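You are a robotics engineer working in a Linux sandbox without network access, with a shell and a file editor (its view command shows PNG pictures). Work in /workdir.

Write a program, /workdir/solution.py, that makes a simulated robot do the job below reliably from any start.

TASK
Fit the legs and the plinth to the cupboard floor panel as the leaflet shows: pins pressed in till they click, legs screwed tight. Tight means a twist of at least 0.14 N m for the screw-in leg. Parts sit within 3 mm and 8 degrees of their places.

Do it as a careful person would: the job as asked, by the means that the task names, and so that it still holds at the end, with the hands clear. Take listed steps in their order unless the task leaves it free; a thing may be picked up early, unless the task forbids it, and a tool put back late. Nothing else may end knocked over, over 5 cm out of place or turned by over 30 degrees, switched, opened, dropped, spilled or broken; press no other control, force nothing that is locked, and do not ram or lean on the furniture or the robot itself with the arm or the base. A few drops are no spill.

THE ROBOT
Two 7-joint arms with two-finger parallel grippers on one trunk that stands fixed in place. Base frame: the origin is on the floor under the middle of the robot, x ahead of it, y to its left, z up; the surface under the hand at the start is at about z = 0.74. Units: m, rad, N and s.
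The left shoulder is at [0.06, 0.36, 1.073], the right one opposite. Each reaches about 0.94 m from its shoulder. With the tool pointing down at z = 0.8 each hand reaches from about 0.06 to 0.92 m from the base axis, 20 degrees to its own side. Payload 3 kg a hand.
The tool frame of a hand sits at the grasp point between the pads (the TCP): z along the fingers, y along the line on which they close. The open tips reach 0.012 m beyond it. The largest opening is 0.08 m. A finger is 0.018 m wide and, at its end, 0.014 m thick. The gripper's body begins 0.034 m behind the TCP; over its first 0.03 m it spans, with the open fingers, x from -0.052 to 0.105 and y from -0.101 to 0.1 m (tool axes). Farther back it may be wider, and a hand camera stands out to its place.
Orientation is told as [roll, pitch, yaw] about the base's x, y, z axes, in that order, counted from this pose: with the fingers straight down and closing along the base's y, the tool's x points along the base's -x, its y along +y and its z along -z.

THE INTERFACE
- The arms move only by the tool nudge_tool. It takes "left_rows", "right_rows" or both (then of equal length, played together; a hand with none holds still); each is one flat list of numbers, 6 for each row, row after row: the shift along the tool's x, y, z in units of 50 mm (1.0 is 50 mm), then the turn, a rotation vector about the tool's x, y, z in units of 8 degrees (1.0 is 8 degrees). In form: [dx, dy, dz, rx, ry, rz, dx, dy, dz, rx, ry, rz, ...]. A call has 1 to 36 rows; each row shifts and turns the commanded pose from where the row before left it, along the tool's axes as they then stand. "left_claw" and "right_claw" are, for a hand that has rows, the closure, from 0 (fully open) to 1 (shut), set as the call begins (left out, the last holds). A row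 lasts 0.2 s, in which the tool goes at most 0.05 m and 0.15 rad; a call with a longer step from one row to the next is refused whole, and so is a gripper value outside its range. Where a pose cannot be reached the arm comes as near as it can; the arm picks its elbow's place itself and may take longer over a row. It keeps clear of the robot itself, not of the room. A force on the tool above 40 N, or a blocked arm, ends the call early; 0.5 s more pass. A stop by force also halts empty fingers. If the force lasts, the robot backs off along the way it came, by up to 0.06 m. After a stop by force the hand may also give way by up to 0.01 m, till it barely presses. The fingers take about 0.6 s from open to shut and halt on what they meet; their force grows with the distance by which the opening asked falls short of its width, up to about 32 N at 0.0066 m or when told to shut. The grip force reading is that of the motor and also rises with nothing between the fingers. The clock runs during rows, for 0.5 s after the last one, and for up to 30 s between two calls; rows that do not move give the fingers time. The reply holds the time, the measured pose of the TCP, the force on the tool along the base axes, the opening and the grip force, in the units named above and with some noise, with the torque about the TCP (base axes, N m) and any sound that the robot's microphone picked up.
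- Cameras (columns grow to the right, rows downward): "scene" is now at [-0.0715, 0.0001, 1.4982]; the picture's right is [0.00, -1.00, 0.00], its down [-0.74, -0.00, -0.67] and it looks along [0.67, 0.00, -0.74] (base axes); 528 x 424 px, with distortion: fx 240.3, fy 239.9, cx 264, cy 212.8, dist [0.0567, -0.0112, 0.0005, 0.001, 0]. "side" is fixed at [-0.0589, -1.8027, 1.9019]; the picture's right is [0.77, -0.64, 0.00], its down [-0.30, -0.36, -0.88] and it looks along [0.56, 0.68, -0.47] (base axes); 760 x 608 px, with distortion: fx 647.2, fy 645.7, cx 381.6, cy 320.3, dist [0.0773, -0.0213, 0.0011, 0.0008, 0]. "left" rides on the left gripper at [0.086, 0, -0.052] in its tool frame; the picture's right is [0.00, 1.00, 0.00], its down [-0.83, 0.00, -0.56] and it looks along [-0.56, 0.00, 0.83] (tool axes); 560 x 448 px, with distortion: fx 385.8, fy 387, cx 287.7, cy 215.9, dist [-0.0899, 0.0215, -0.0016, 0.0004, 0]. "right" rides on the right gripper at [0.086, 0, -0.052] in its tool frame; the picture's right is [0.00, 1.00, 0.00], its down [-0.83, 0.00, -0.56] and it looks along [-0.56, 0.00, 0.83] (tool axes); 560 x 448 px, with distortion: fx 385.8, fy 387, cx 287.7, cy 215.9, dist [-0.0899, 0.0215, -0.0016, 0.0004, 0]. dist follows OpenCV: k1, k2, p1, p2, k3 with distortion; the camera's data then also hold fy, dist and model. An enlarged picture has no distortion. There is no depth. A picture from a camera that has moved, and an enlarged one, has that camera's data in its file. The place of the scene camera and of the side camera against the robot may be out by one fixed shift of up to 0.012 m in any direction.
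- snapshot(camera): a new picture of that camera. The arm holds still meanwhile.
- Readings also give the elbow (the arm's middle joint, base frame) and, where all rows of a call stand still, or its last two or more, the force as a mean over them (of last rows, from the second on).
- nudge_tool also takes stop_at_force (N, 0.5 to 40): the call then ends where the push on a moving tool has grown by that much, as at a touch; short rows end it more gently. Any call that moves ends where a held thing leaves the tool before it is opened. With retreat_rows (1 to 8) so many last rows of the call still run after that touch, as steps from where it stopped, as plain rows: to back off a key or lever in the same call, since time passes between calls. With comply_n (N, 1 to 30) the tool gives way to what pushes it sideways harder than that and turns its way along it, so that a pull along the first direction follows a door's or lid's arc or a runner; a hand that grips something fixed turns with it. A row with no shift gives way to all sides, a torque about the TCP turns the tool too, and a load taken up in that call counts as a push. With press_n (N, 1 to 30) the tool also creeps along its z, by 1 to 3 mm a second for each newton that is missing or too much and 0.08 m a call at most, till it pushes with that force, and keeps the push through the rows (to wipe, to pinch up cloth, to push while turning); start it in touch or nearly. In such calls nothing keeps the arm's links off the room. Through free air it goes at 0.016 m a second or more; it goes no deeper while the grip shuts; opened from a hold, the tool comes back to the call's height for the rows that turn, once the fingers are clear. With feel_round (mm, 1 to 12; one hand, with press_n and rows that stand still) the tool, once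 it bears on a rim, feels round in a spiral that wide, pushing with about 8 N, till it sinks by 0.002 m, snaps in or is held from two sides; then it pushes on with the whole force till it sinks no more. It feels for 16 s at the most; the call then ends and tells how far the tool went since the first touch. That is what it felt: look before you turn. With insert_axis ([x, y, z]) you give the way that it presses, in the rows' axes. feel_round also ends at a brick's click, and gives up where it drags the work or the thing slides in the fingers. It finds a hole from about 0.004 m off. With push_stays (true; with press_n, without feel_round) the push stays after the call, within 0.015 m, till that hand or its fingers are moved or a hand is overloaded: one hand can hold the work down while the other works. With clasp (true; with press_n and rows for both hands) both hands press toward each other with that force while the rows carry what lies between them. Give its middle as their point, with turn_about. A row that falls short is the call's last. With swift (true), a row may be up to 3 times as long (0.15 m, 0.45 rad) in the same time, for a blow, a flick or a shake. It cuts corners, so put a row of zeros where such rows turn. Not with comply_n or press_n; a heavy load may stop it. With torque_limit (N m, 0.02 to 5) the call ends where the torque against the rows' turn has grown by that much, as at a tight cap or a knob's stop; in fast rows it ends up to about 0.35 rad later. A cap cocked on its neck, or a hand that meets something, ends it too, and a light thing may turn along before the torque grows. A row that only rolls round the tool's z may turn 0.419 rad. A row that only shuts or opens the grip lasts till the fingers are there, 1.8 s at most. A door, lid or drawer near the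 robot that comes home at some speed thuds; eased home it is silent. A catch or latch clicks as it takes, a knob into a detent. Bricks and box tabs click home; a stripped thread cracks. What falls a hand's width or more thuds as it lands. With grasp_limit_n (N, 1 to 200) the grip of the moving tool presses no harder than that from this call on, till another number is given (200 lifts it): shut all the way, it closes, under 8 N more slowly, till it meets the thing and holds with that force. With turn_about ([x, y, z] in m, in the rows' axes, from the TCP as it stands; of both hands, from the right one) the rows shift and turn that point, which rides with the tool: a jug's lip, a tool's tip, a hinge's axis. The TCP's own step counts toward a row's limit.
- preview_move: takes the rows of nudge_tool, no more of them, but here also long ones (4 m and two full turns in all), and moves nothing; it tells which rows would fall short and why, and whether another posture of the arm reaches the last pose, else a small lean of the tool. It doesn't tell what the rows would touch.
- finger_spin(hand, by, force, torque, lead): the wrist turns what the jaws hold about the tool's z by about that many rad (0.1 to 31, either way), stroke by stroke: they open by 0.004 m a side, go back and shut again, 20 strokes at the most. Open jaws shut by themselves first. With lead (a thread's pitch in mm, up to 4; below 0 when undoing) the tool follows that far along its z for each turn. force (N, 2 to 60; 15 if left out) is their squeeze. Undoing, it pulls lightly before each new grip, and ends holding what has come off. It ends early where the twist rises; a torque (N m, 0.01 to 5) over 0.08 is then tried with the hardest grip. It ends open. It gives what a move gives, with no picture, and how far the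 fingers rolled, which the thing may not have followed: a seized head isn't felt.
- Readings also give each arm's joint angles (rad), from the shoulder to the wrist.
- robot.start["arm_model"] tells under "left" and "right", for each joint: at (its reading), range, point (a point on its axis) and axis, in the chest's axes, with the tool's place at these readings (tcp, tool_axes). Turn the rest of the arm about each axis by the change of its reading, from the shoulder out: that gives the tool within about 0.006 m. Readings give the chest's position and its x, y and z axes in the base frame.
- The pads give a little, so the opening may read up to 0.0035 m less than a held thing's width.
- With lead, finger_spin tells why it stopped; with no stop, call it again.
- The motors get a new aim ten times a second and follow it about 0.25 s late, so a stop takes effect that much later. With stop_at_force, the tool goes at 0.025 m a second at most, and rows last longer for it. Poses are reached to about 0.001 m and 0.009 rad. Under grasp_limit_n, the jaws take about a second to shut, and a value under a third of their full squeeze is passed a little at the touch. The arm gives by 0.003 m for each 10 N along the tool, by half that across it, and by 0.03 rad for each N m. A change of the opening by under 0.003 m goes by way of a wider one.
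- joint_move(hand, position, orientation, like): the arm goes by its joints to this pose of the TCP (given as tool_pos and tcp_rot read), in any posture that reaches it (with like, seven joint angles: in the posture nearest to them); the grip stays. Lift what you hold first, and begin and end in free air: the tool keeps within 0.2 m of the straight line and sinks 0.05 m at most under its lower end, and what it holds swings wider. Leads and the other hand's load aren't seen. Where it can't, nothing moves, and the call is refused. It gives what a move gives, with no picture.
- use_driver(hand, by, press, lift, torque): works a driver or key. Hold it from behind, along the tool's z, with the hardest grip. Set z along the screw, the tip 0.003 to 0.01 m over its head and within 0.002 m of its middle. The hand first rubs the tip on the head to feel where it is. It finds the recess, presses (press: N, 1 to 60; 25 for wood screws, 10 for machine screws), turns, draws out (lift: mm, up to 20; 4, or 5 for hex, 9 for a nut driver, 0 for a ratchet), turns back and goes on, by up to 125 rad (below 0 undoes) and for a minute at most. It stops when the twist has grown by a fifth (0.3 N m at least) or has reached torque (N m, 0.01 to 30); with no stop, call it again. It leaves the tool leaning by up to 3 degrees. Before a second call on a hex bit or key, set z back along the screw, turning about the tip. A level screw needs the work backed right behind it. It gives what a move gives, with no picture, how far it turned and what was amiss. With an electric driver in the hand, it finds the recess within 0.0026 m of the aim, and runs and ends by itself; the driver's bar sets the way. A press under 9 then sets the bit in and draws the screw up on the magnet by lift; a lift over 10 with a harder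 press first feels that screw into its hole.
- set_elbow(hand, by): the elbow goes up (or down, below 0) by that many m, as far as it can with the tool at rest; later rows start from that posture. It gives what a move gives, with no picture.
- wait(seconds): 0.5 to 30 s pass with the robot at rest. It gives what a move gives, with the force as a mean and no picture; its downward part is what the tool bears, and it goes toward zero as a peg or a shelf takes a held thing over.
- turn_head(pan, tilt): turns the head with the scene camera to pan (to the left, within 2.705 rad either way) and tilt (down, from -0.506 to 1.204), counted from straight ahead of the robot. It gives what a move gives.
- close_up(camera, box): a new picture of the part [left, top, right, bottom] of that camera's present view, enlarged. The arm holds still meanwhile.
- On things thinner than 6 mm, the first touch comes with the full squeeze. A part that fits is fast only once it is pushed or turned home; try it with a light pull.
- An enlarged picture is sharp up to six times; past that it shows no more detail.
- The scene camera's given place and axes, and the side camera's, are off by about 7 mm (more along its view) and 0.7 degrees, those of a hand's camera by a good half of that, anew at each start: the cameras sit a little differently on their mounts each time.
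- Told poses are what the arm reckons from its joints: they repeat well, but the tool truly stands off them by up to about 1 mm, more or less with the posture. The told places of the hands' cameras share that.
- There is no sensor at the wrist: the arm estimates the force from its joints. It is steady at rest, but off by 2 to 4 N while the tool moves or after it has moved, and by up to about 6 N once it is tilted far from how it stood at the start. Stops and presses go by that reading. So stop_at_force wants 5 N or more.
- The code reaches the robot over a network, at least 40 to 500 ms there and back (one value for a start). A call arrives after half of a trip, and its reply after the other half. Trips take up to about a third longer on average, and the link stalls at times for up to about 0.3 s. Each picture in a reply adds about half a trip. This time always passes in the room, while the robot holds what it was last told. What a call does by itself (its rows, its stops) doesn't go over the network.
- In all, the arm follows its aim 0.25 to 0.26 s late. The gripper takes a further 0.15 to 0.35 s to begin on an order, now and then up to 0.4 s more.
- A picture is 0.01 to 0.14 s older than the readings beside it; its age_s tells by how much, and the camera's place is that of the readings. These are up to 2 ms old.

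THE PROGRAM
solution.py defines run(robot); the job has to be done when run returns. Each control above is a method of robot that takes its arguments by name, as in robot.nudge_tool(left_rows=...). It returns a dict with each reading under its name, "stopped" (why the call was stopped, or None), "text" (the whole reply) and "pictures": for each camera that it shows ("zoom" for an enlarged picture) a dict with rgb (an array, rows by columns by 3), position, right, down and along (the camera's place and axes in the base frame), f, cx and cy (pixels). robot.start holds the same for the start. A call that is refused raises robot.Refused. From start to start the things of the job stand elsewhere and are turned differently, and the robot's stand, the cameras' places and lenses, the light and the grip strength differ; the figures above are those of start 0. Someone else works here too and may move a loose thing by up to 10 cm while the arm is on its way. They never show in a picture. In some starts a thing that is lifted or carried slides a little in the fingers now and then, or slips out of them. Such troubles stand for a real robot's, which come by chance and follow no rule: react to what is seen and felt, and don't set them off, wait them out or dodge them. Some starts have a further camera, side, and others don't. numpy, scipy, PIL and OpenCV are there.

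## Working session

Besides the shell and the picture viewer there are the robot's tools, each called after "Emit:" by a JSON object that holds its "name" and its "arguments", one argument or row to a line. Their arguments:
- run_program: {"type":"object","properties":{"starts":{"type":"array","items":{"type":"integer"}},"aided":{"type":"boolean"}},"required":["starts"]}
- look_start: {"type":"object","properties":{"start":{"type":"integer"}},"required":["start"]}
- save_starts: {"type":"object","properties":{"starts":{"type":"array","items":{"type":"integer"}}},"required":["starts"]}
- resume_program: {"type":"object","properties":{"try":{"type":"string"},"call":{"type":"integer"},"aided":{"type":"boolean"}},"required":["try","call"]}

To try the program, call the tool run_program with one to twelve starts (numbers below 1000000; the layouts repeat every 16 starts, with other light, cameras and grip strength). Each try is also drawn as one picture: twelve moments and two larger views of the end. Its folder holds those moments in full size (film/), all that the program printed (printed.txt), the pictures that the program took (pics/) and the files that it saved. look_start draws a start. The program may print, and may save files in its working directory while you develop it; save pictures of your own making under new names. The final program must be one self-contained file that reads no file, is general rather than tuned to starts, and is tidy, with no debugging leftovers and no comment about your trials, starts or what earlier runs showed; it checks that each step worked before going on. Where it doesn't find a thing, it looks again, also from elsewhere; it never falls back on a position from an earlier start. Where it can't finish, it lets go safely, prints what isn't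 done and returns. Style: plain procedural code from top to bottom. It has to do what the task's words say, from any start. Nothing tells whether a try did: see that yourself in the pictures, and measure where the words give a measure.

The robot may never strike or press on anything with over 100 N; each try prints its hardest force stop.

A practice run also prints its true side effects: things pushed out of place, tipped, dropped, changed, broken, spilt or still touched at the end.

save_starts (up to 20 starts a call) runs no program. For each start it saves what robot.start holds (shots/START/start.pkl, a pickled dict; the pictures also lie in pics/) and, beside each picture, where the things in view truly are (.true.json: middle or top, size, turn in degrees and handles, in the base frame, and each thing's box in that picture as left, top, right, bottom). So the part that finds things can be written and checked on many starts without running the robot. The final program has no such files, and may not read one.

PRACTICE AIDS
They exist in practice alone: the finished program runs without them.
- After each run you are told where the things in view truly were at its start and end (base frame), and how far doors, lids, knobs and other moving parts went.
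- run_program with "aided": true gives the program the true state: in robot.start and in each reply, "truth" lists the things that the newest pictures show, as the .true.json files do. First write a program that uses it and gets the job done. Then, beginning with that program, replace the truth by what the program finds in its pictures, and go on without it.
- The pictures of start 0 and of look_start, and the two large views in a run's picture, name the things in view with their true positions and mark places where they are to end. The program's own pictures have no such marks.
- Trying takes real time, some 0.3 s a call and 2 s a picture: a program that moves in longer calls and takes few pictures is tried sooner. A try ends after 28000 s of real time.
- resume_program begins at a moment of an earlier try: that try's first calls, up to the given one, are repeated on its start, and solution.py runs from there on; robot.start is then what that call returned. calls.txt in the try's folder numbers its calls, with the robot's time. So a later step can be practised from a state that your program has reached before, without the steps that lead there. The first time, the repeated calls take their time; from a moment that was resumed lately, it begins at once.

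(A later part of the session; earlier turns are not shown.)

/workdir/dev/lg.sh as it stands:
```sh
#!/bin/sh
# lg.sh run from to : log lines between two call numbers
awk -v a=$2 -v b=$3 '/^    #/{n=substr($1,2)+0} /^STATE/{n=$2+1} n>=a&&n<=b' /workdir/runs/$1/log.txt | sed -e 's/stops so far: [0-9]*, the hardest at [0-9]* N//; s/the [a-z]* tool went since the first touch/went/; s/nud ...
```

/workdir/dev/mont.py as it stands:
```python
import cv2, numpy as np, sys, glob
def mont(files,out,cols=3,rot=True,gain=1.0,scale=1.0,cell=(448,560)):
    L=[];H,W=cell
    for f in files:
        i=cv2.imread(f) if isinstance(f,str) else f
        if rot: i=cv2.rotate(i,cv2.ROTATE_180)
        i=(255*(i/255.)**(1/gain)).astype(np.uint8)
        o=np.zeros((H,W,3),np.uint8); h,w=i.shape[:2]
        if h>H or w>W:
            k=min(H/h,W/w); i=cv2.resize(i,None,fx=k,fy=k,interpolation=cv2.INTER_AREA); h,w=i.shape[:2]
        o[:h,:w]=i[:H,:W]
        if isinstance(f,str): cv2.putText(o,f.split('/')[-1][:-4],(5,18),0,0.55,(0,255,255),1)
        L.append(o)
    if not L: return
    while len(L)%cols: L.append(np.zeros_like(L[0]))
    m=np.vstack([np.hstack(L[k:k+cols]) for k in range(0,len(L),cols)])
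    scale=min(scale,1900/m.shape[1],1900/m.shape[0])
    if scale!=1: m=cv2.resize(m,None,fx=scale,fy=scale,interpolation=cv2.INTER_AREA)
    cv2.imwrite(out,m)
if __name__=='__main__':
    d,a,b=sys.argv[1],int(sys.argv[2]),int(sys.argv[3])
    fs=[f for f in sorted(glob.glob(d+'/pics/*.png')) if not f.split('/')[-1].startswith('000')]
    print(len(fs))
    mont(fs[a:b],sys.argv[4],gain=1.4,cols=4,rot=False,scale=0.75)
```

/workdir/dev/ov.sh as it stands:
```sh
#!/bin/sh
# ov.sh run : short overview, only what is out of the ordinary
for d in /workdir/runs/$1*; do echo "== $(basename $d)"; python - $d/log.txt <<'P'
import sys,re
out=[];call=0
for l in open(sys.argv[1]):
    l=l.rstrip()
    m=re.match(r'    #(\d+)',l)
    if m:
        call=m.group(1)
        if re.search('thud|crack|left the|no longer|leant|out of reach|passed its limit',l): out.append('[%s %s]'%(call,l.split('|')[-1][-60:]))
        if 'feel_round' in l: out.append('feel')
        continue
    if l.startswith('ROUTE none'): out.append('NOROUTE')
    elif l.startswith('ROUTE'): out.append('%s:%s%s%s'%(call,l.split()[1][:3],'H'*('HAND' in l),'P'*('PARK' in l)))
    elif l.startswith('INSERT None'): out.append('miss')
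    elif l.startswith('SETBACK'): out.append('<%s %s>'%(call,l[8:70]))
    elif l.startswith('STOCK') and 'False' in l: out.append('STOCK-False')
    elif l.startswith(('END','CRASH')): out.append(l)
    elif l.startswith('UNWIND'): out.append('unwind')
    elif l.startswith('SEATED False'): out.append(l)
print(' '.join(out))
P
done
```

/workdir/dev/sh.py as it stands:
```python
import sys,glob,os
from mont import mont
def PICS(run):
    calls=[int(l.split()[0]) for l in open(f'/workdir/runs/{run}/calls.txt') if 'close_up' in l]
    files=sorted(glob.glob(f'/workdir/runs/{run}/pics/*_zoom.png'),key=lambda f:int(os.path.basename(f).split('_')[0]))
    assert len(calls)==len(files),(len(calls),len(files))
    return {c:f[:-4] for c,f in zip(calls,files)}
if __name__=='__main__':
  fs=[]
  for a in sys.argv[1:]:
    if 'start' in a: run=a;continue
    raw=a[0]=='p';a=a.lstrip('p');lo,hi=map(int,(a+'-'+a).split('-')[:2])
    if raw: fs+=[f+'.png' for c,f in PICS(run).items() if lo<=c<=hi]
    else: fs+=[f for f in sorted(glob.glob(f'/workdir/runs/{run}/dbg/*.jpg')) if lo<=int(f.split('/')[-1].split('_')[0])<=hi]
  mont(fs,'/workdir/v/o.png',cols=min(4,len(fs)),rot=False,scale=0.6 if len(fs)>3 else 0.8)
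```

Emit:
{"name": "run_program", "arguments": {
  "starts": [30,17,21,23,24,25,31,16]
}}

```text
start 30: the program ran to its end; ended at 1371 s after 541 calls; force stops 0; side effects: none; picture: runs/025_start30/film.png
truly, at the start (base frame, m): leg socket middle [0.474, 0.336, 0.767], turned -86.0 degrees; leg socket middle [0.802, 0.35, 0.762], turned -89.0 degrees; leg socket middle [0.43, 0.049, 0.762], turned 93.0 degrees; leg socket middle [0.65, 0.23, 0.765], turned 68.0 degrees; grey ring clip middle [0.686, 0.333, 0.747], turned -101.0 degrees; grey ring clip middle [0.784, 0.258, 0.747], turned 42.0 degrees; short oak plinth middle [0.747, 0.03, 0.789], turned -90.0 degrees; orange locking pin middle [0.521, -0.134, 0.754], turned 176.0 degrees; orange locking pin middle [0.441, -0.06, 0.754], turned 117.0 degrees; orange locking pin middle [0.775, -0.215, 0.754], turned 156.0 degrees; orange locking pin middle [0.801, -0.051, 0.754], turned 171.0 degrees; screw-in leg middle [0.453, -0.141, 0.784], turned -111.0 degrees; screw-in leg middle [0.46, -0.275, 0.789], turned -90.0 degrees; screw-in leg middle [0.55, -0.188, 0.789], turned -90.0 degrees; screw-in leg middle [0.682, -0.31, 0.784], turned 2.0 degrees; oil bottle middle [0.621, -0.403, 0.753], turned -86.0 degrees
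truly, at the end (base frame, m): leg socket middle [0.54, 0.135, 0.769], turned -90.0 degrees; leg socket middle [0.643, 0.135, 0.769], turned 90.0 degrees; leg socket middle [0.643, -0.075, 0.769], turned 90.0 degrees; leg socket middle [0.54, -0.075, 0.769], turned -92.0 degrees; grey ring clip middle [0.518, 0.135, 0.77], turned -91.0 degrees; grey ring clip middle [0.518, -0.074, 0.77], turned -90.0 degrees; short oak plinth middle [0.481, 0.029, 0.807], turned -90.0 degrees; orange locking pin middle [0.567, -0.075, 0.761], turned -147.0 degrees; orange locking pin middle [0.616, 0.135, 0.762], turned -21.0 degrees; orange locking pin middle [0.616, -0.075, 0.761], turned 174.0 degrees; orange locking pin middle [0.567, 0.135, 0.761], turned 161.0 degrees; screw-in leg middle [0.653, -0.075, 0.814], turned -73.0 degrees; screw-in leg middle [0.53, 0.135, 0.814], turned 91.0 degrees; screw-in leg middle [0.53, -0.075, 0.814], turned -165.0 degrees; screw-in leg middle [0.653, 0.135, 0.814], turned 17.0 degrees; repair wax middle [0.46, -0.4, 0.751], turned -82.0 degrees

start 17: the program ran to its end; ended at 1356 s after 545 calls; force stops 0; side effects: none; picture: runs/025_start17/film.png
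truly, at the start (base frame, m): leg socket middle [0.525, 0.286, 0.767], turned -86.0 degrees; leg socket middle [0.479, 0.112, 0.765], turned -73.0 degrees; leg socket middle [0.832, 0.209, 0.762], turned 39.0 degrees; leg socket middle [0.594, 0.148, 0.769], turned -103.0 degrees; grey ring clip middle [0.855, 0.299, 0.747], turned -93.0 degrees; grey ring clip middle [0.73, 0.188, 0.747], turned -142.0 degrees; short oak plinth middle [0.797, -0.02, 0.789], turned -90.0 degrees; orange locking pin middle [0.707, -0.123, 0.759], turned -41.0 degrees; orange locking pin middle [0.837, -0.243, 0.754], turned -87.0 degrees; orange locking pin middle [0.695, -0.345, 0.754], turned -178.0 degrees; screw-in leg middle [0.459, -0.189, 0.784], turned -141.0 degrees; screw-in leg middle [0.812, -0.341, 0.784], turned 79.0 degrees; screw-in leg middle [0.681, -0.187, 0.784], turned 47.0 degrees; screw-in leg middle [0.6, -0.325, 0.789], turned -90.0 degrees; repair wax middle [0.51, -0.45, 0.751], turned -82.0 degrees; peg carton middle [0.59, -0.45, 0.753], turned -95.0 degrees
truly, at the end (base frame, m): leg socket middle [0.693, 0.085, 0.769], turned 89.0 degrees; leg socket middle [0.589, -0.125, 0.769], turned -90.0 degrees; leg socket middle [0.693, -0.125, 0.769], turned 92.0 degrees; leg socket middle [0.589, 0.085, 0.769], turned -92.0 degrees; grey ring clip middle [0.568, -0.126, 0.77], turned -88.0 degrees; grey ring clip middle [0.569, 0.084, 0.77], turned -88.0 degrees; short oak plinth middle [0.531, -0.022, 0.807], turned -90.0 degrees; orange locking pin middle [0.617, -0.125, 0.762], turned -96.0 degrees; orange locking pin middle [0.666, 0.085, 0.761], turned -68.0 degrees; orange locking pin middle [0.666, -0.125, 0.762], turned 150.0 degrees; screw-in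 leg middle [0.703, -0.125, 0.814], turned -130.0 degrees; screw-in leg middle [0.58, 0.085, 0.814], turned 25.0 degrees; screw-in leg middle [0.703, 0.084, 0.814], turned -5.0 degrees; screw-in leg middle [0.58, -0.125, 0.814], turned -79.0 degrees; repair wax middle [0.51, -0.45, 0.751], turned -82.0 degrees; peg carton middle [0.59, -0.45, 0.753], turned -95.0 degrees

start 21: the program ran to its end; ended at 1355 s after 533 calls; force stops 0; side effects: none; picture: runs/025_start21/film.png
truly, at the start (base frame, m): leg socket middle [0.454, 0.366, 0.761], turned -8.0 degrees; leg socket middle [0.525, 0.247, 0.767], turned -95.0 degrees; leg socket middle [0.48, 0.144, 0.762], turned 49.0 degrees; leg socket middle [0.481, 0.04, 0.765], turned -47.0 degrees; grey ring clip middle [0.811, 0.36, 0.747], turned -80.0 degrees; grey ring clip middle [0.736, 0.256, 0.747], turned 17.0 degrees; short oak plinth middle [0.86, 0.051, 0.789], turned 100.0 degrees; orange locking pin middle [0.746, -0.272, 0.754], turned -120.0 degrees; orange locking pin middle [0.771, -0.075, 0.754], turned 132.0 degrees; orange locking pin middle [0.654, -0.162, 0.754], turned -146.0 degrees; orange locking pin middle [0.835, -0.175, 0.747], turned -81.0 degrees; screw-in leg middle [0.57, -0.123, 0.781], turned -151.0 degrees; screw-in leg middle [0.51, -0.275, 0.789], turned -90.0 degrees; screw-in leg middle [0.477, -0.079, 0.784], turned -97.0 degrees; screw-in leg middle [0.656, -0.286, 0.784], turned 52.0 degrees; peg carton middle [0.59, -0.4, 0.753], turned -95.0 degrees
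truly, at the end (base frame, m): leg socket middle [0.589, 0.135, 0.769], turned -89.0 degrees; leg socket middle [0.693, 0.135, 0.769], turned 91.0 degrees; leg socket middle [0.589, -0.075, 0.769], turned -92.0 degrees; leg socket middle [0.694, -0.075, 0.769], turned 89.0 degrees; grey ring clip middle [0.57, 0.134, 0.77], turned -89.0 degrees; grey ring clip middle [0.569, -0.075, 0.77], turned -89.0 degrees; short oak plinth middle [0.532, 0.029, 0.807], turned -90.0 degrees; orange locking pin middle [0.617, -0.075, 0.761], turned -92.0 degrees; orange locking pin middle [0.666, -0.075, 0.761], turned 145.0 degrees; orange locking pin middle [0.666, 0.135, 0.761], turned -154.0 degrees; screw-in leg middle [0.703, 0.135, 0.814], turned -137.0 degrees; screw-in leg middle [0.703, -0.075, 0.814], turned -79.0 degrees; screw-in leg middle [0.58, 0.135, 0.814], turned -57.0 degrees; screw-in leg middle [0.58, -0.075, 0.814], turned 60.0 degrees; repair wax middle [0.51, -0.4, 0.751], turned -82.0 degrees; spares box right front ear middle [0.534, -0.551, 0.741], turned to -0.0 degrees (shut 90.0, open 0.0)
truly, parts that move: spares box right front ear turns from 90 (shut) to 0 (open) degrees: -0 at the start, -0 to -0 on the way, -0 at the end
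Setback: the left hand got no hold of a clip

start 23: the program ran to its end; ended at 1306 s after 525 calls; force stops 0; side effects: none; picture: runs/025_start23/film.png
truly, at the start (base frame, m): leg socket middle [0.646, 0.079, 0.769], turned 129.0 degrees; leg socket middle [0.424, 0.089, 0.761], turned 88.0 degrees; leg socket middle [0.578, 0.36, 0.761], turned 10.0 degrees; leg socket middle [0.582, 0.199, 0.767], turned -84.0 degrees; grey ring clip middle [0.696, 0.219, 0.747], turned -55.0 degrees; grey ring clip middle [0.803, 0.228, 0.747], turned -68.0 degrees; short oak plinth middle [0.747, -0.02, 0.789], turned -90.0 degrees; orange locking pin middle [0.815, -0.072, 0.754], turned 157.0 degrees; orange locking pin middle [0.589, -0.378, 0.754], turned -8.0 degrees; orange locking pin middle [0.478, -0.381, 0.754], turned 37.0 degrees; orange locking pin middle [0.644, -0.372, 0.754], turned 165.0 degrees; screw-in leg middle [0.46, -0.238, 0.789], turned -90.0 degrees; screw-in leg middle [0.46, -0.325, 0.789], turned -90.0 degrees; screw-in leg middle [0.55, -0.238, 0.789], turned -90.0 degrees; screw-in leg middle [0.395, -0.133, 0.784], turned 153.0 degrees; repair wax middle [0.46, -0.45, 0.751], turned -82.0 degrees
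truly, at the end (base frame, m): leg socket middle [0.643, 0.085, 0.769], turned 91.0 degrees; leg socket middle [0.643, -0.125, 0.769], turned 91.0 degrees; leg socket middle [0.54, -0.125, 0.769], turned -90.0 degrees; leg socket middle [0.54, 0.085, 0.769], turned -91.0 degrees; grey ring clip middle [0.519, -0.125, 0.77], turned -89.0 degrees; grey ring clip middle [0.518, 0.085, 0.77], turned -89.0 degrees; short oak plinth middle [0.481, -0.021, 0.807], turned -90.0 degrees; orange locking pin middle [0.567, -0.125, 0.762], turned -34.0 degrees; orange locking pin middle [0.616, -0.125, 0.762], turned -127.0 degrees; orange locking pin middle [0.616, 0.085, 0.761], turned -31.0 degrees; orange locking pin middle [0.567, 0.085, 0.761], turned -136.0 degrees; screw-in leg middle [0.53, -0.125, 0.814], turned -78.0 degrees; screw-in leg middle [0.653, -0.125, 0.814], turned 70.0 degrees; screw-in leg middle [0.53, 0.085, 0.814], turned -55.0 degrees; screw-in leg middle [0.653, 0.085, 0.814], turned 104.0 degrees; repair wax middle [0.46, -0.45, 0.751], turned -82.0 degrees

start 24: the program ran to its end; ended at 1428 s after 521 calls; force stops 0; side effects: none; picture: runs/025_start24/film.png
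truly, at the start (base frame, m): leg socket middle [0.376, -0.042, 0.762], turned -10.0 degrees; leg socket middle [0.387, 0.097, 0.768], turned 64.0 degrees; leg socket middle [0.532, 0.235, 0.767], turned -93.0 degrees; leg socket middle [0.622, 0.117, 0.761], turned -77.0 degrees; grey ring clip middle [0.638, 0.235, 0.747], turned 21.0 degrees; grey ring clip middle [0.749, 0.219, 0.747], turned 176.0 degrees; short oak plinth middle [0.697, -0.07, 0.789], turned -90.0 degrees; orange locking pin middle [0.376, -0.154, 0.754], turned -81.0 degrees; orange locking pin middle [0.726, -0.29, 0.754], turned -32.0 degrees; orange locking pin middle [0.58, -0.23, 0.754], turned 170.0 degrees; orange locking pin middle [0.696, -0.438, 0.754], turned -65.0 degrees; screw-in leg middle [0.41, -0.288, 0.789], turned -90.0 degrees; screw-in leg middle [0.41, -0.375, 0.789], turned -90.0 degrees; screw-in leg middle [0.5, -0.288, 0.789], turned -90.0 degrees; screw-in leg middle [0.5, -0.375, 0.789], turned -90.0 degrees; peg carton middle [0.49, -0.5, 0.753], turned -95.0 degrees
truly, at the end (base frame, m): leg socket middle [0.49, -0.175, 0.769], turned -90.0 degrees; leg socket middle [0.593, -0.175, 0.769], turned 89.0 degrees; leg socket middle [0.594, 0.035, 0.769], turned 90.0 degrees; leg socket middle [0.489, 0.035, 0.769], turned -89.0 degrees; grey ring clip middle [0.468, 0.035, 0.77], turned -91.0 degrees; grey ring clip middle [0.469, -0.174, 0.77], turned -92.0 degrees; short oak plinth middle [0.432, -0.069, 0.807], turned -90.0 degrees; orange locking pin middle [0.566, 0.035, 0.762], turned -47.0 degrees; orange locking pin middle [0.566, -0.175, 0.762], turned -5.0 degrees; orange locking pin middle [0.517, -0.175, 0.762], turned 177.0 degrees; orange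 locking pin middle [0.517, 0.035, 0.762], turned 18.0 degrees; screw-in leg middle [0.48, 0.035, 0.814], turned 105.0 degrees; screw-in leg middle [0.603, 0.035, 0.814], turned 110.0 degrees; screw-in leg middle [0.603, -0.175, 0.814], turned -80.0 degrees; screw-in leg middle [0.48, -0.175, 0.814], turned -82.0 degrees; repair wax middle [0.41, -0.5, 0.751], turned -82.0 degrees
Setback: something has been moved

start 25: the program ran to its end; ended at 1591 s after 543 calls; force stops 0; side effects: none; picture: runs/025_start25/film.png
truly, at the start (base frame, m): leg socket middle [0.525, 0.436, 0.767], turned -86.0 degrees; leg socket middle [0.525, 0.347, 0.767], turned -95.0 degrees; leg socket middle [0.633, 0.434, 0.767], turned -93.0 degrees; leg socket middle [0.755, 0.445, 0.762], turned 81.0 degrees; grey ring clip middle [0.761, 0.359, 0.747], turned 61.0 degrees; grey ring clip middle [0.862, 0.262, 0.747], turned 16.0 degrees; short oak plinth middle [0.797, 0.13, 0.789], turned -90.0 degrees; orange locking pin middle [0.463, 0.081, 0.754], turned -118.0 degrees; orange locking pin middle [0.68, -0.055, 0.754], turned -7.0 degrees; orange locking pin middle [0.808, -0.086, 0.754], turned 73.0 degrees; orange locking pin middle [0.445, -0.136, 0.754], turned 33.0 degrees; screw-in leg middle [0.51, -0.088, 0.789], turned -90.0 degrees; screw-in leg middle [0.755, -0.205, 0.784], turned 106.0 degrees; screw-in leg middle [0.551, -0.02, 0.776], turned 48.0 degrees; screw-in leg middle [0.491, -0.017, 0.784], turned -3.0 degrees; peg carton middle [0.59, -0.3, 0.753], turned -95.0 degrees
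truly, at the end (base frame, m): leg socket middle [0.693, 0.235, 0.769], turned 89.0 degrees; leg socket middle [0.693, 0.025, 0.769], turned 92.0 degrees; leg socket middle [0.589, 0.235, 0.769], turned -91.0 degrees; leg socket middle [0.589, 0.025, 0.769], turned -92.0 degrees; grey ring clip middle [0.568, 0.235, 0.77], turned -90.0 degrees; grey ring clip middle [0.568, 0.025, 0.77], turned -90.0 degrees; short oak plinth middle [0.53, 0.129, 0.807], turned -90.0 degrees; orange locking pin middle [0.666, 0.025, 0.762], turned -78.0 degrees; orange locking pin middle [0.617, 0.025, 0.762], turned 56.0 degrees; screw-in leg middle [0.703, 0.235, 0.814], turned -53.0 degrees; screw-in leg middle [0.703, 0.025, 0.814], turned 116.0 degrees; screw-in leg middle [0.58, 0.025, 0.814], turned 96.0 degrees; screw-in leg middle [0.58, 0.235, 0.814], turned 78.0 degrees; repair wax middle [0.51, -0.3, 0.751], turned -82.0 degrees; spares box right front ear middle [0.534, -0.451, 0.741], turned to -0.0 degrees (shut 90.0, open 0.0); spares box right side middle [0.534, -0.553, 0.741], turned to 0.0 degrees (shut 90.0, open 0.0)
truly, parts that move: spares box right front ear turns from 90 (shut) to 0 (open) degrees: -0 at the start, -0 to -0 on the way, -0 at the end; spares box right side turns from 90 (shut) to 0 (open) degrees: 0 at the start, 0 to 0 on the way, 0 at the end

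start 31: the program ran to its end; ended at 1473 s after 580 calls; force stops 0; side effects: none; picture: runs/025_start31/film.png
truly, at the start (base frame, m): leg socket middle [0.475, 0.286, 0.767], turned -86.0 degrees; leg socket middle [0.464, 0.16, 0.768], turned -51.0 degrees; leg socket middle [0.668, 0.307, 0.762], turned -20.0 degrees; leg socket middle [0.582, 0.199, 0.767], turned -84.0 degrees; grey ring clip middle [0.776, 0.267, 0.747], turned -179.0 degrees; grey ring clip middle [0.683, 0.197, 0.747], turned 45.0 degrees; short oak plinth middle [0.747, -0.02, 0.789], turned -90.0 degrees; orange locking pin middle [0.711, -0.112, 0.747], turned 101.0 degrees; orange locking pin middle [0.74, -0.301, 0.754], turned -53.0 degrees; orange locking pin middle [0.51, -0.179, 0.754], turned 83.0 degrees; orange locking pin middle [0.419, -0.175, 0.754], turned -61.0 degrees; screw-in leg middle [0.613, -0.192, 0.784], turned 63.0 degrees; screw-in leg middle [0.438, -0.052, 0.784], turned 33.0 degrees; screw-in leg middle [0.471, -0.377, 0.784], turned 2.0 degrees; screw-in leg middle [0.55, -0.325, 0.789], turned -90.0 degrees; peg carton middle [0.54, -0.45, 0.753], turned -95.0 degrees
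truly, at the end (base frame, m): leg socket middle [0.643, -0.125, 0.769], turned 90.0 degrees; leg socket middle [0.539, -0.125, 0.769], turned -89.0 degrees; leg socket middle [0.643, 0.085, 0.769], turned 91.0 degrees; leg socket middle [0.539, 0.085, 0.769], turned -90.0 degrees; grey ring clip middle [0.519, -0.126, 0.77], turned -89.0 degrees; grey ring clip middle [0.519, 0.085, 0.77], turned -88.0 degrees; short oak plinth middle [0.481, -0.022, 0.807], turned -90.0 degrees; orange locking pin middle [0.567, 0.085, 0.762], turned -92.0 degrees; orange locking pin middle [0.567, -0.125, 0.763], turned 120.0 degrees; orange locking pin middle [0.616, -0.125, 0.761], turned 153.0 degrees; orange locking pin middle [0.616, 0.085, 0.761], turned -85.0 degrees; screw-in leg middle [0.653, -0.125, 0.814], turned -164.0 degrees; screw-in leg middle [0.653, 0.085, 0.814], turned 74.0 degrees; screw-in leg middle [0.53, 0.085, 0.814], turned -175.0 degrees; screw-in leg middle [0.53, -0.125, 0.814], turned -76.0 degrees; repair wax middle [0.46, -0.45, 0.751], turned -82.0 degrees
Setback: the right hand got no hold of a pin

start 16: the program ran to its end; ended at 1486 s after 541 calls; force stops 0; side effects: none; picture: runs/025_start16/film.png
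truly, at the start (base frame, m): leg socket middle [0.475, 0.336, 0.767], turned -86.0 degrees; leg socket middle [0.448, 0.205, 0.768], turned -38.0 degrees; leg socket middle [0.583, 0.334, 0.767], turned -93.0 degrees; leg socket middle [0.657, 0.234, 0.764], turned 33.0 degrees; grey ring clip middle [0.718, 0.361, 0.747], turned -75.0 degrees; grey ring clip middle [0.778, 0.248, 0.747], turned -137.0 degrees; short oak plinth middle [0.747, 0.03, 0.789], turned -90.0 degrees; orange locking pin middle [0.713, -0.109, 0.747], turned -94.0 degrees; orange locking pin middle [0.835, 0.063, 0.754], turned 147.0 degrees; orange locking pin middle [0.465, -0.33, 0.754], turned 150.0 degrees; orange locking pin middle [0.773, -0.15, 0.754], turned 134.0 degrees; screw-in leg middle [0.439, -0.046, 0.784], turned -172.0 degrees; screw-in leg middle [0.46, -0.275, 0.789], turned -90.0 degrees; screw-in leg middle [0.435, 0.079, 0.784], turned 5.0 degrees; screw-in leg middle [0.608, -0.288, 0.784], turned 81.0 degrees; oil bottle middle [0.62, -0.403, 0.753], turned -86.0 degrees
truly, at the end (base frame, m): leg socket middle [0.539, -0.075, 0.769], turned -89.0 degrees; leg socket middle [0.644, -0.075, 0.769], turned 91.0 degrees; leg socket middle [0.644, 0.135, 0.769], turned 90.0 degrees; leg socket middle [0.539, 0.135, 0.769], turned -89.0 degrees; grey ring clip middle [0.519, -0.075, 0.77], turned -90.0 degrees; grey ring clip middle [0.518, 0.135, 0.77], turned -90.0 degrees; short oak plinth middle [0.482, 0.03, 0.807], turned -90.0 degrees; orange locking pin middle [0.567, 0.135, 0.761], turned 142.0 degrees; orange locking pin middle [0.616, -0.075, 0.761], turned -141.0 degrees; orange locking pin middle [0.567, -0.075, 0.761], turned -88.0 degrees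; screw-in leg middle [0.53, 0.135, 0.814], turned -131.0 degrees; screw-in leg middle [0.53, -0.075, 0.814], turned 36.0 degrees; screw-in leg middle [0.653, 0.135, 0.814], turned 48.0 degrees; screw-in leg middle [0.653, -0.075, 0.814], turned 89.0 degrees; repair wax middle [0.46, -0.4, 0.751], turned -82.0 degrees; peg carton middle [0.54, -0.4, 0.753], turned -95.0 degrees
```

```bash
cd /workdir; dev/ov.sh 025; for s in 17 31 24 16; do echo == $s; awk '/^ROUTE plinth/{buf=""} {buf=buf"\n"$0} END{print buf}' runs/025_start$s/log.txt | grep -E "refit|SEATED|held at|claw=0.0|claw=1.0|force=10|claw=0.7 " | cut -c1-130 | tail -n +4; done
```

```text
== 025_start16
52:soc feel 76:soc unwind 100:soc 125:soc unwind 153:legP 174:pin 197:pliP 219:pin unwind feel 247:pin feel 274:pinP 295:pinH unwind unwind feel 344:cli 366:cli 394:leg feel 424:leg 454:leg feel 484:leg 508:pli END real 1524 cpu 127 calls 541
== 025_start17
51:soc 75:soc feel miss feel 106:soc 130:legP unwind 157:pinP 175:soc 199:pin 226:pin feel 247:legP unwind 270:pin 296:pliP unwind 323:pin 347:cli 372:cli 397:leg unwind feel 431:leg 457:leg 480:leg unwind 511:pli unwind END real 1495 cpu 121 calls 545
== 025_start21
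52:soc 77:soc 100:soc unwind 129:legP unwind 150:soc unwind 176:pin unwind feel 203:pin feel 228:pin feel 254:pinP 271:pinH feel 314:cli <327 the left hand got no hold of a clip> 335:cli 358:cli 386:leg 412:leg unwind 443:leg 476:leg 502:pli END real 1469 cpu 118 calls 533
== 025_start23
52:soc 79:soc unwind feel 108:soc 132:soc 155:pin unwind feel 184:pin feel 207:legP 224:pin feel 250:pliP 268:pin unwind feel 301:cli unwind 326:cliP 345:cli 369:leg feel 398:leg feel 425:leg 453:leg 487:pli unwind END real 1409 cpu 116 calls 525
== 025_start24
unwind 55:soc unwind 86:soc <88 something has been moved> unwind 99:soc feel 126:soc feel 150:soc feel 176:pin feel 202:pin feel 225:pin unwind feel 254:pinP 275:pin 296:cli 321:cliP 344:cli 367:leg unwind feel 401:leg feel 430:leg feel 459:leg feel 489:pli END real 1492 cpu 119 calls 521
== 025_start25
53:soc feel 80:soc 102:soc feel 129:legP unwind 156:legP 175:soc unwind 200:pin feel 224:pin feel 251:pin feel 278:pinP 295:pin feel 319:cli unwind 348:pliP 366:cli 392:leg unwind 424:leg 452:leg 475:leg 509:pli END real 1650 cpu 126 calls 543
== 025_start30
52:soc 79:soc feel 105:soc unwind 133:soc feel 163:pin unwind feel 190:pin 216:legP 238:pin feel 262:pliP unwind 284:pin unwind feel 313:cli 336:pliP 359:cli 382:leg 411:leg 440:leg feel 472:leg 504:pli unwind END real 1425 cpu 118 calls 541
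== 025_start31
52:soc 75:soc 101:soc unwind 126:legP 145:soc 171:pin feel 197:pin feel 221:pin unwind unwind feel 253:pliP 275:pinP <285 the right hand got no hold of a pin> 294:pinP 313:pinH unwind 356:cli 380:cliP 401:cli 426:leg unwind 459:leg feel 487:leg 513:leg unwind feel 547:pli END real 1543 cpu 130 calls 580
== 17
  refit plinth grade 0.93 (-59.8,259.6,59.6 t0.6 y119.9) moved [ 0.   0.   0.5  0.  -0.8  0.1]
  refit plinth grade 0.94 (-58.8,260.3,58.3 t1.3 y120.1) moved [ 0.   0.1  1.8  0.  -1.5 -0.1]
    #526 1331s r nudge_ rows=22 claw=0.0 (-40.4,-199.7,233.6 t8.8 y-45.1) F [0.1 0.5 0.2] o79.9  
  refit plinth grade 0.69 (-112.5,-0.5,47.6 t0.4 y-0.3) moved [-0.1 -0.2 -0.1  0.3  0.5  0. ]
  refit plinth grade 0.67 (-112.6,-0.4,47.6 t0.5 y-0.2) moved [-0.1 -0.2 -0.1  0.4  0.5 -0. ]
  refit plinth grade 0.69 (-112.7,-0.4,47.6 t0.5 y-0.3) moved [-0.1 -0.2 -6.1  0.4  0.5  0. ]
  refit plinth grade 0.67 (-112.7,-0.4,47.6 t0.5 y-0.3) moved [-5.  -0.2 -0.1  0.4  0.5  0. ]
  refit plinth grade 0.69 (-112.6,-0.5,47.6 t0.5 y-0.2) moved [ 4.9 -0.2 -0.2  0.4  0.6 -0. ]
  refit plinth grade 0.25 (-111.0,12.8,45.7 t5.8 y-0.6) moved [ 4.6  0.1  2.5 -0.4 -9.   0.4]
  refit plinth grade 0.50 (-112.7,-17.3,54.9 t8.6 y-1.1) moved [-2.8 -0.5 -6.4  0.   6.6  0.8]
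  held at (-111.0,-0.8,0.2 t0.4 y-0.2)
  refit plinth grade 0.59 (-111.9,-0.4,0.3 t0.0 y-0.5) moved [-0.6 -0.4  0.3  0.   0.  -0.5]
    #536 1340s l nudge_ rows=2 claw=0.7 (-119.2,-0.4,91.0 t0.6 y89.9) F [-0.1 -2.3 -0.1] o23.9  
  refit plinth grade 0.83 (-111.5,-1.1,0.4 t0.2 y-0.3) moved [-0.2 -1.1  0.4  0.1  0.2 -0.3]
SEATED True plinth [-0.2 -1.1  0.4  0.1  0.2 -0.3]
== 31
  refit plinth grade 0.96 (-58.6,260.3,59.4 t1.2 y119.9) moved [ 0.  -0.   0.6  0.  -1.2 -0. ]
  refit plinth grade 0.96 (-59.1,260.1,58.1 t0.7 y120.0) moved [ 0.   0.   1.9  0.  -0.7 -0.1]
    #561 1448s r nudge_ rows=22 claw=0.0 (-41.4,-199.1,232.3 t9.3 y-44.9) F [-0.5  1.1 -0.6] o80.0  
  refit plinth grade 0.70 (-111.4,1.2,47.6 t1.0 y-0.1) moved [ 0.  -0.1  0.2  0.1  1.3  0.2]
  refit plinth grade 0.71 (-111.6,1.4,47.5 t1.1 y-0.1) moved [-0.  -0.2  0.3  0.2  1.3  0.2]
  held at (-111.7,-0.4,-0.2 t0.0 y-0.1)
  refit plinth grade 0.62 (-111.6,-0.5,-0.3 t0.1 y0.1) moved [-0.3 -0.5 -0.3  0.1 -0.   0.1]
    #573 1460s l nudge_ rows=2 claw=0.7 (-119.2,-0.3,90.1 t0.3 y90.0) F [-1.5 -1.5 -1.9] o23.9  
  refit plinth grade 0.84 (-111.6,-0.8,-0.3 t0.1 y0.1) moved [-0.3 -0.8 -0.3 -0.1  0.1  0.1]
SEATED True plinth [-0.3 -0.8 -0.3 -0.1  0.1  0.1]
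== 24
  refit plinth grade 0.92 (154.8,1.7,43.3 t0.5 y-0.5) moved [ 0.  -0.3  0.7 -0.  -0.6  0.3]
  refit plinth grade 0.94 (154.2,-1.3,40.7 t1.6 y0.0) moved [ 0.   0.3  3.3  0.   1.4 -0.2]
    #503 1405s l nudge_ rows=22 claw=0.0 (-42.1,199.8,232.3 t9.0 y44.9) F [-0.1  0.2 -0.9] o80.0  
  refit plinth grade 0.72 (-112.2,-2.0,48.0 t0.2 y-0.1) moved [ 1.1 -0.1  0.2 -0.1  0.1  0.1]
  refit plinth grade 0.73 (-112.5,-3.2,47.5 t0.1 y0.1) moved [ 2.2  0.2  0.7 -0.2  0.2 -0.2]
  held at (-110.8,0.3,-1.3 t0.1 y0.2)
  refit plinth grade 0.58 (-111.1,0.3,-0.2 t0.1 y0.1) moved [ 0.2  0.3 -0.2  0.1  0.1  0.1]
    #514 1415s r nudge_ rows=2 claw=0.7 (-118.8,1.8,89.5 t0.4 y-89.8) F [1.7 0.9 0.7] o23.9  
  refit plinth grade 0.73 (-111.0,0.5,-0.2 t0.1 y0.0) moved [ 0.3  0.5 -0.2  0.1  0.1  0. ]
SEATED True plinth [ 0.3  0.5 -0.2  0.1  0.1  0. ]
== 16
  refit plinth grade 0.94 (-59.3,260.2,59.9 t0.8 y120.0) moved [ 0.  -0.3  0.5 -0.  -0.9 -0.3]
  refit plinth grade 0.97 (-59.4,260.1,58.8 t0.7 y120.1) moved [ 0.1 -0.3  1.6 -0.  -0.8 -0.4]
    #524 1460s r nudge_ rows=22 claw=0.0 (-40.3,-199.2,232.4 t9.1 y-45.1) F [ 0.  -0.6  1.3] o79.8  
  refit plinth grade 0.71 (-111.6,1.2,46.9 t0.8 y-0.4) moved [ 0.2 -0.2  0.2  0.2  0.7  0.2]
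  refit plinth grade 0.71 (-111.8,1.5,46.7 t0.8 y-0.4) moved [ 0.3 -0.2  0.3  0.3  0.7  0.3]
  held at (-111.2,0.2,-0.2 t0.1 y0.1)
  refit plinth grade 0.67 (-111.3,0.4,0.2 t0.0 y0.1) moved [0.  0.4 0.2 0.  0.  0.1]
    #534 1471s l nudge_ rows=2 claw=0.7 (-118.8,-0.5,91.4 t0.3 y90.3) F [0.9 1.  0.2] o23.9  
  refit plinth grade 0.85 (-111.0,-0.1,-0.4 t0.1 y0.3) moved [ 0.3 -0.1 -0.4 -0.   0.1  0.3]
SEATED True plinth [ 0.3 -0.1 -0.4 -0.   0.1  0.3]
```

```bash
cd /workdir/dev; ls ../runs/025_start17/dbg/*plinth* | tail -6; python - <<'E'
import glob,cv2,numpy as np
from sh import PICS
P=PICS('025_start17'); 
for c in (535,):
    a=cv2.imread(P[c]+'.png'); b=cv2.imread(sorted(glob.glob('/workdir/runs/025_start17/dbg/%d_plinth1.jpg'%c))[0])
    a=(255*(a/255.)**(1/1.4)).astype(np.uint8)
    cv2.imwrite('/workdir/v/o.png',cv2.resize(np.hstack([a,b]),None,fx=1.6,fy=1.6,interpolation=cv2.INTER_CUBIC))
E
```

```text
../runs/025_start17/dbg/529_plinth0.jpg
../runs/025_start17/dbg/529_plinth1.jpg
../runs/025_start17/dbg/535_plinth0.jpg
../runs/025_start17/dbg/535_plinth1.jpg
../runs/025_start17/dbg/541_plinth1.jpg
../runs/025_start17/dbg/541_plinth2.jpg
```

View /workdir/v/o.png

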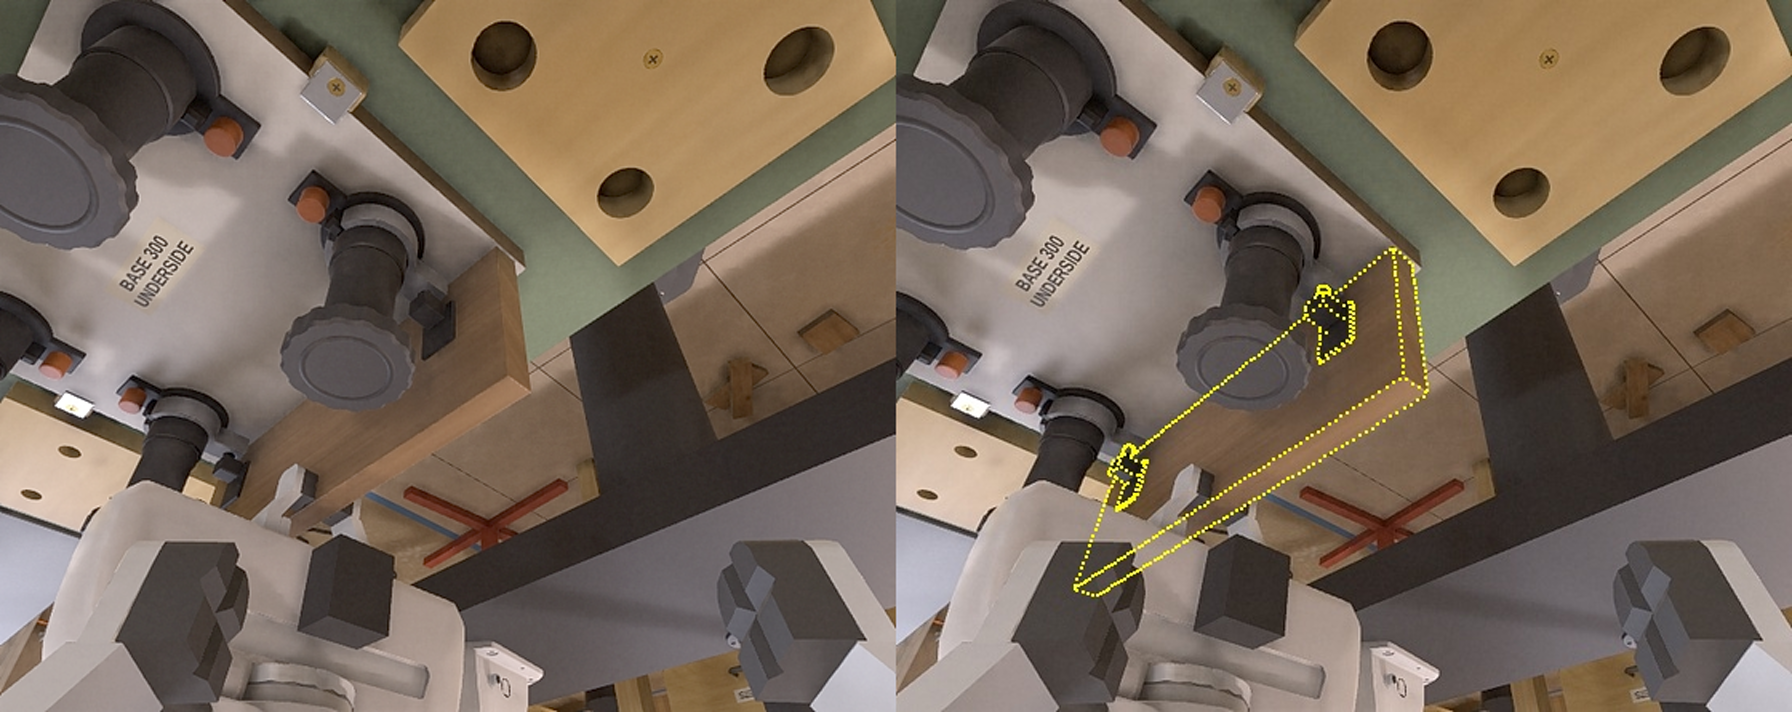

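```bash
cd /workdir; for s in 30 17 21 23 24 25 31 16; do echo "$s $(grep -E '^ROUTE plinth' runs/025_start$s/log.txt | tail -1 | grep -oE 'left|right') $(awk '/^ROUTE plinth/{buf=""} {buf=buf"\n"$0} END{print buf}' runs/025_start$s/log.txt | sed -n '/INSERT/,$p' | grep -E "refit|claw=0.7" | grep -oE '\([^)]*\)' | tr '\n' ' ')"; done; dev/lg.sh 025_start31 275 296 150 | grep -v "rows=2 (" | head -40;  dev/lg.sh 025_start21 314 337 150 | grep -v "rows=2 (" | head -40
```

```text
30 left (-112.6,1.1,0.2 t0.2 y-0.3) (-111.9,-0.0,0.1 t0.1 y-0.3) (-120.6,-2.5,90.7 t0.6 y90.0) (-111.7,-0.4,0.4 t0.2 y-0.1) 
17 left (-111.9,-0.4,0.3 t0.0 y-0.5) (-119.2,-0.4,91.0 t0.6 y89.9) (-111.5,-1.1,0.4 t0.2 y-0.3) 
21 left (-110.6,-0.5,-0.2 t0.0 y-0.2) (-118.9,0.4,88.0 t19.5 y90.1) (-110.4,-1.0,-0.6 t0.2 y-0.1) 
23 left (-111.1,1.1,0.1 t0.2 y0.1) (-111.5,0.0,0.4 t0.2 y0.1) (-119.1,-2.0,90.8 t0.2 y90.2) (-111.3,-0.5,0.3 t0.2 y0.2) 
24 right (-111.1,0.3,-0.2 t0.1 y0.1) (-118.8,1.8,89.5 t0.4 y-89.8) (-111.0,0.5,-0.2 t0.1 y0.0) 
25 left (-111.7,-0.4,-0.2 t0.1 y0.1) (-119.8,-1.0,87.5 t1.0 y90.2) (-113.1,0.1,0.1 t0.1 y0.0) 
31 left (-111.6,-0.5,-0.3 t0.1 y0.1) (-119.2,-0.3,90.1 t0.3 y90.0) (-111.6,-0.8,-0.3 t0.1 y0.1) 
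16 left (-111.3,0.4,0.2 t0.0 y0.1) (-118.8,-0.5,91.4 t0.3 y90.3) (-111.0,-0.1,-0.4 t0.1 y0.3) 
#275 592s l rows=6 (-55.4,253.0,133.6 t0.6 y-150.2) F [-0.4 -0.4 -1.4] o23.9 
 refit plinth grade 0.92 (-59.9,258.8,-1.2 t0.1 y119.7) moved [-0.3 -0.5 -0. -0. -0. -0.3]
STATE 276
ROUTE pin (121.6,-91.2,-10.9 t89.3 y-103.9) right c16.7 tool (120.7,-91.4,-3.9 t0.7 y10.8) mis89 w13 PARK -> (140.0,-120.0,-10.1 t89.3 y130.8) real 72
#277 597s l rows=11 (-241.7,439.1,290.5 t0.3 y-179.8) F [ 0.2 -1.5 -1.4] o23.9 
#278 604s r rows=28 claw=0.74 (120.6,-90.8,110.7 t0.6 y10.7) F [-0.6 -0.3 0.7] o20.2 
 refit pin grade 0.96 (122.0,-90.9,-10.8 t89.0 y10.9) moved [ 0.4 0.3 0.2 -0. 0.3 0.2]
#280 608s r rows=6 saf=12 (121.2,-90.6,41.1 t1.2 y10.7) F [-0.5 0.8 0.7] o20.2 
 refit pin grade 0.96 (121.9,-91.0,-10.8 t89.9 y-170.4) moved [-0.1 -0.1 -0.1 0.2 -1. -0.1]
#283 611s r rows=4 saf=9 (121.0,-90.9,4.9 t0.1 y11.0) F [-1.5 0.2 1.7] o20.2 
#284 612s r rows=2 saf=9 (120.8,-90.8,4.4 t0.1 y11.0) F [-1.9 -0.6 0.3] o20.2 STOP row 2
#285 614s r rows=3 (120.4,-91.3,40.7 t0.0 y11.0) F [-1. 0.7 0.1] o20.2 
SETBACK the right hand got no hold of a pin
FORGET pin (121.9,-91.0,-10.8 t89.9 y-170.4)
#286 615s r wait seconds=0.5 (120.5,-91.3,41.1 t0.1 y11.0) F [-1.2 0. -0.4] o20.2 
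#287 616s r wait seconds=0.5 (120.5,-91.3,41.1 t0.1 y11.0) F [-1.3 0.6 -0.2] o20.2 
#288 618s r rows=5 (120.6,-91.1,86.3 t0.0 y11.0) F [-1.9 -0.3 0. ] o20.2 
#289 620s r rows=8 claw=0.0 (150.0,-73.8,195.4 t12.0 y29.7) F [-1.8 -0.2 -1. ] o80.0 
#291 628s r rows=36 claw=0.0 (89.3,-74.3,195.9 t11.9 y150.1) F [-0.8 0.4 0.4] o80.0 
#292 629s r rows=1 claw=0.0 (89.4,-74.3,195.8 t11.9 y150.1) F [-0.8 0.5 0.3] o80.0 
#294 635s r rows=22 claw=0.0 (120.1,-127.1,195.2 t12.2 y-89.9) F [-1.2 1. 1.9] o80.0 
STOCK True pi(122.1,-91.2,-11.0 t89.6 y102.6)0.84
STATE 295
ROUTE pin (122.1,-91.2,-11.0 t89.6 y102.6) right c19.6 tool (118.2,-91.9,-4.0 t0.4 y10.8) mis89 w13 PARK -> (140.0,-100.0,-10.1 t89.6 y130.8) real 761
#296 644s r rows=19 claw=0.74 (118.4,-91.3,110.6 t0.5 y10.7) F [-0.9 1. 1.2] o20.8 
 refit pin grade 0.96 (122.1,-90.9,-10.7 t89.2 y10.8) moved [ 0. 0.3 0.4 -0.1 0.3 -0. ]
#314 681s l rows=6 (31.3,105.2,63.0 t7.4 y-179.2) F [0.2 0.4 0.4] o20.8 
STATE 314
ROUTE clip (180.6,331.9,-17.8 t0.4 y10.4) left c0.0 tool (180.6,331.9,-3.7 t0.0 y-129.6) mis0 w47 -> (-61.5,105.0,5.5 t0.0 y0.0) real 837 cpu 99
#315 686s l rows=14 claw=0.32 (180.8,332.1,111.7 t0.4 y-129.5) F [0.2 0.8 0.6] o54.8 
 refit clip grade 0.94 (180.9,331.9,-17.4 t0.1 y10.2) moved [ 0.3 0. 0.4 0. -0.1 -0.2]
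#317 690s l rows=6 saf=12 (180.9,332.1,42.5 t0.3 y-129.7) F [0.7 0.1 2.1] o54.8 
 refit clip grade 0.95 (180.8,331.8,-17.0 t0.2 y10.4) moved [-0.2 -0.1 0.4 0.1 -0.1 0.1]
#323 697s l rows=4 saf=9 (180.4,331.0,4.9 t0.2 y-129.6) F [ 1.2 -0.2 1.1] o54.8 
#324 698s l rows=2 saf=9 (180.3,331.7,-2.8 t0.2 y-129.6) F [ 0.2 -0.9 1.2] o54.8 
#325 700s l rows=1 claw=1.0 (180.5,331.3,-2.9 t0.2 y-129.7) F [1.6 0.3 1.4] o0.0 
#326 701s l rows=1 claw=0.32 (180.5,331.3,-2.9 t0.2 y-129.7) F [1.5 0.3 0.8] o54.3 
#327 702s l rows=4 (180.2,331.6,41.6 t0.3 y-129.6) F [ 0.6 -0.3 0.4] o54.3 
SETBACK the left hand got no hold of a clip
FORGET clip (180.8,331.8,-17.0 t0.2 y10.4)
#328 704s r wait seconds=0.5 (-290.5,-450.7,291.9 t0.3 y-179.9) F [-0.8 -0.1 -1.3] o21.1 
#329 705s l rows=5 (180.4,331.5,86.9 t0.3 y-129.6) F [ 0.6 -0.2 0.7] o54.3 
#330 706s r wait seconds=0.5 (-290.4,-450.6,291.9 t0.3 y-179.8) F [-0.8 0.2 -1.6] o21.1 
#331 714s l rows=32 claw=0.0 (176.1,332.6,217.9 t21.3 y29.8) F [0.4 0.7 0.6] o79.9 
#333 720s l rows=29 claw=0.0 (128.3,320.6,214.2 t12.2 y-165.1) F [ 0.8 0.9 -0.1] o79.9 
#335 725s l rows=16 claw=0.0 (168.4,288.1,213.8 t11.9 y-89.9) F [ 0.1 -0.9 0.6] o79.9 
STOCK True cl(105.1,295.3,-17.4 t0.6 y12.2)0.95
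STATE 336
ROUTE clip (105.1,295.3,-17.4 t0.6 y12.2) left c0.0 tool (105.1,295.3,-3.3 t0.0 y-127.8) mis0 w47 -> (-61.5,105.0,5.5 t0.0 y0.0) real 874 cpu 102
#337 731s l rows=11 claw=0.32 (106.0,295.7,112.6 t0.1 y-127.4) F [ 0.8 -0.5 -0.5] o54.0 
 refit clip grade 0.93 (105.1,295.8,-17.4 t0.0 y12.2) moved [-0.1 0.5 -0. -0. -0. -0. ]
```

```bash
cd /workdir; cat dev/t_refit.py | head -30; ls runs/025_start{17,24,31,16}/dbg/*refit.pkl | tail -30; grep -h "finger" runs/025_start16/log.txt | cut -c1-420 | head -5
```

```text
import sys,glob,os
os.chdir('/tmp')
src=''.join(open(f).read() for f in sorted(glob.glob('/workdir/src/*.py')))
exec(src); exec(open('/workdir/dev/trace.py').read().split('def wrap(')[0])
GT=None
class U2(Uk):
    def persistent_load(s,n): return None if n in('robot','grasps') else Uk.persistent_load(s,n)
def load(f):
    world,thing,T,views,frame,spreads=U2(open(f,'rb')).load()
    for v in views: v.tones=cv2.GaussianBlur(v.rgb.astype(np.float32),(0,0),0.8)
    return world,thing,T,views,frame,spreads
if __name__=='__main__':
  _l=likeness; _f=fit_pose; got={}
  def likeness(*a): got['l']=_l(*a); return got['l']
  def fit_pose(*a): r=_f(*a); got['e']=r[1]; return r
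  for run in sys.argv[1:]:
    for f in sorted(glob.glob(f'/workdir/runs/{run}_refit.pkl')):
        world,thing,T,views,frame,spreads=load(f); got['l']=(0,0)
        if any(a.held is thing for a in world.arms): T=thing.pose; spreads=(0.7,0.7,0.7,0.3,1,1)
        R,g=refit(world,thing,T,views,frame,spreads)
        o='g %.2f e %.2f alike %.2f shown %.2f'%(g,got['e'],*got['l']);neg=[]
        for d in ((0.03,0,0),(0,0.03,0),(-0.012,0,0)):
            got['l']=(0,0);g=refit(world,thing,shifted(T,d),views,frame,spreads)[1];neg.append('%.2f/%.2f'%(got['e'],got['l'][0]))
        print(f.split('start')[1][:2],f[-13:-10],thing.kind.name,'held' if any(a.held is thing for a in world.arms) else '',len(views),o,'neg',*neg)
runs/025_start16/dbg/422_refit.pkl
runs/025_start16/dbg/448_refit.pkl
runs/025_start16/dbg/452_refit.pkl
runs/025_start16/dbg/456_refit.pkl
runs/025_start16/dbg/475_refit.pkl
runs/025_start16/dbg/482_refit.pkl
runs/025_start16/dbg/506_refit.pkl
runs/025_start17/dbg/422_refit.pkl
runs/025_start17/dbg/429_refit.pkl
runs/025_start17/dbg/451_refit.pkl
runs/025_start17/dbg/455_refit.pkl
runs/025_start17/dbg/478_refit.pkl
runs/025_start17/dbg/503_refit.pkl
runs/025_start17/dbg/509_refit.pkl
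runs/025_start17/dbg/529_refit.pkl
runs/025_start17/dbg/535_refit.pkl
runs/025_start24/dbg/393_refit.pkl
runs/025_start24/dbg/399_refit.pkl
runs/025_start24/dbg/424_refit.pkl
runs/025_start24/dbg/428_refit.pkl
runs/025_start24/dbg/457_refit.pkl
runs/025_start24/dbg/482_refit.pkl
runs/025_start24/dbg/513_refit.pkl
runs/025_start31/dbg/453_refit.pkl
runs/025_start31/dbg/457_refit.pkl
runs/025_start31/dbg/481_refit.pkl
runs/025_start31/dbg/485_refit.pkl
runs/025_start31/dbg/511_refit.pkl
runs/025_start31/dbg/539_refit.pkl
runs/025_start31/dbg/545_refit.pkl
    #421 1020s l finger by=31 force=20 torque=0.25 lead=4 (60.3,103.6,105.1 t0.4 y49.0) F [0.5 1.6 0.1] o69.9 fingers rolled: 18.605 | strokes: 8 | stopped: the twist at the wrist rose to the torque asked for J[-0.06  0.58  0.46  1.88 -0.36  0.76 -1.7 ] low 257/257
    #447 1129s r finger by=31 force=20 torque=0.25 lead=4 (59.4,-106.4,100.4 t0.3 y79.6) F [ 1.  -1.3  1.1] o69.9 fingers rolled: 17.453 | strokes: 7 J[ 0.68  0.61 -0.25  1.78  0.2   0.77  2.08] low 252/252
    #451 1157s r finger by=31 force=20 torque=0.25 lead=4 (61.6,-106.0,95.6 t0.1 y-133.2) F [-0.2 -0.1  1.3] o69.9 fingers rolled: 1.623 | strokes: 3 | stopped: the twist at the wrist rose to the torque asked for J[ 0.27  0.62  0.2   1.78 -0.17  0.75 -0.27] low 247/247
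    #474 1274s r finger by=31 force=20 torque=0.25 lead=4 (-62.5,-106.6,99.3 t0.3 y109.0) F [ 0.2 -1.   0.6] o70.3 fingers rolled: 16.93 | strokes: 6 J[ 0.63  0.35 -0.09  2.23  0.04  0.58  1.75] low 250/251
    #481 1306s r finger by=31 force=20 torque=0.25 lead=4 (-62.2,-104.4,96.3 t0.6 y-134.5) F [-0.6 -0.4  0.9] o69.9 fingers rolled: 2.042 | strokes: 3 | stopped: the twist at the wrist rose to the torque asked for J[ 0.53  0.35  0.02  2.23 -0.04  0.56 -0.22] low 246/247
```

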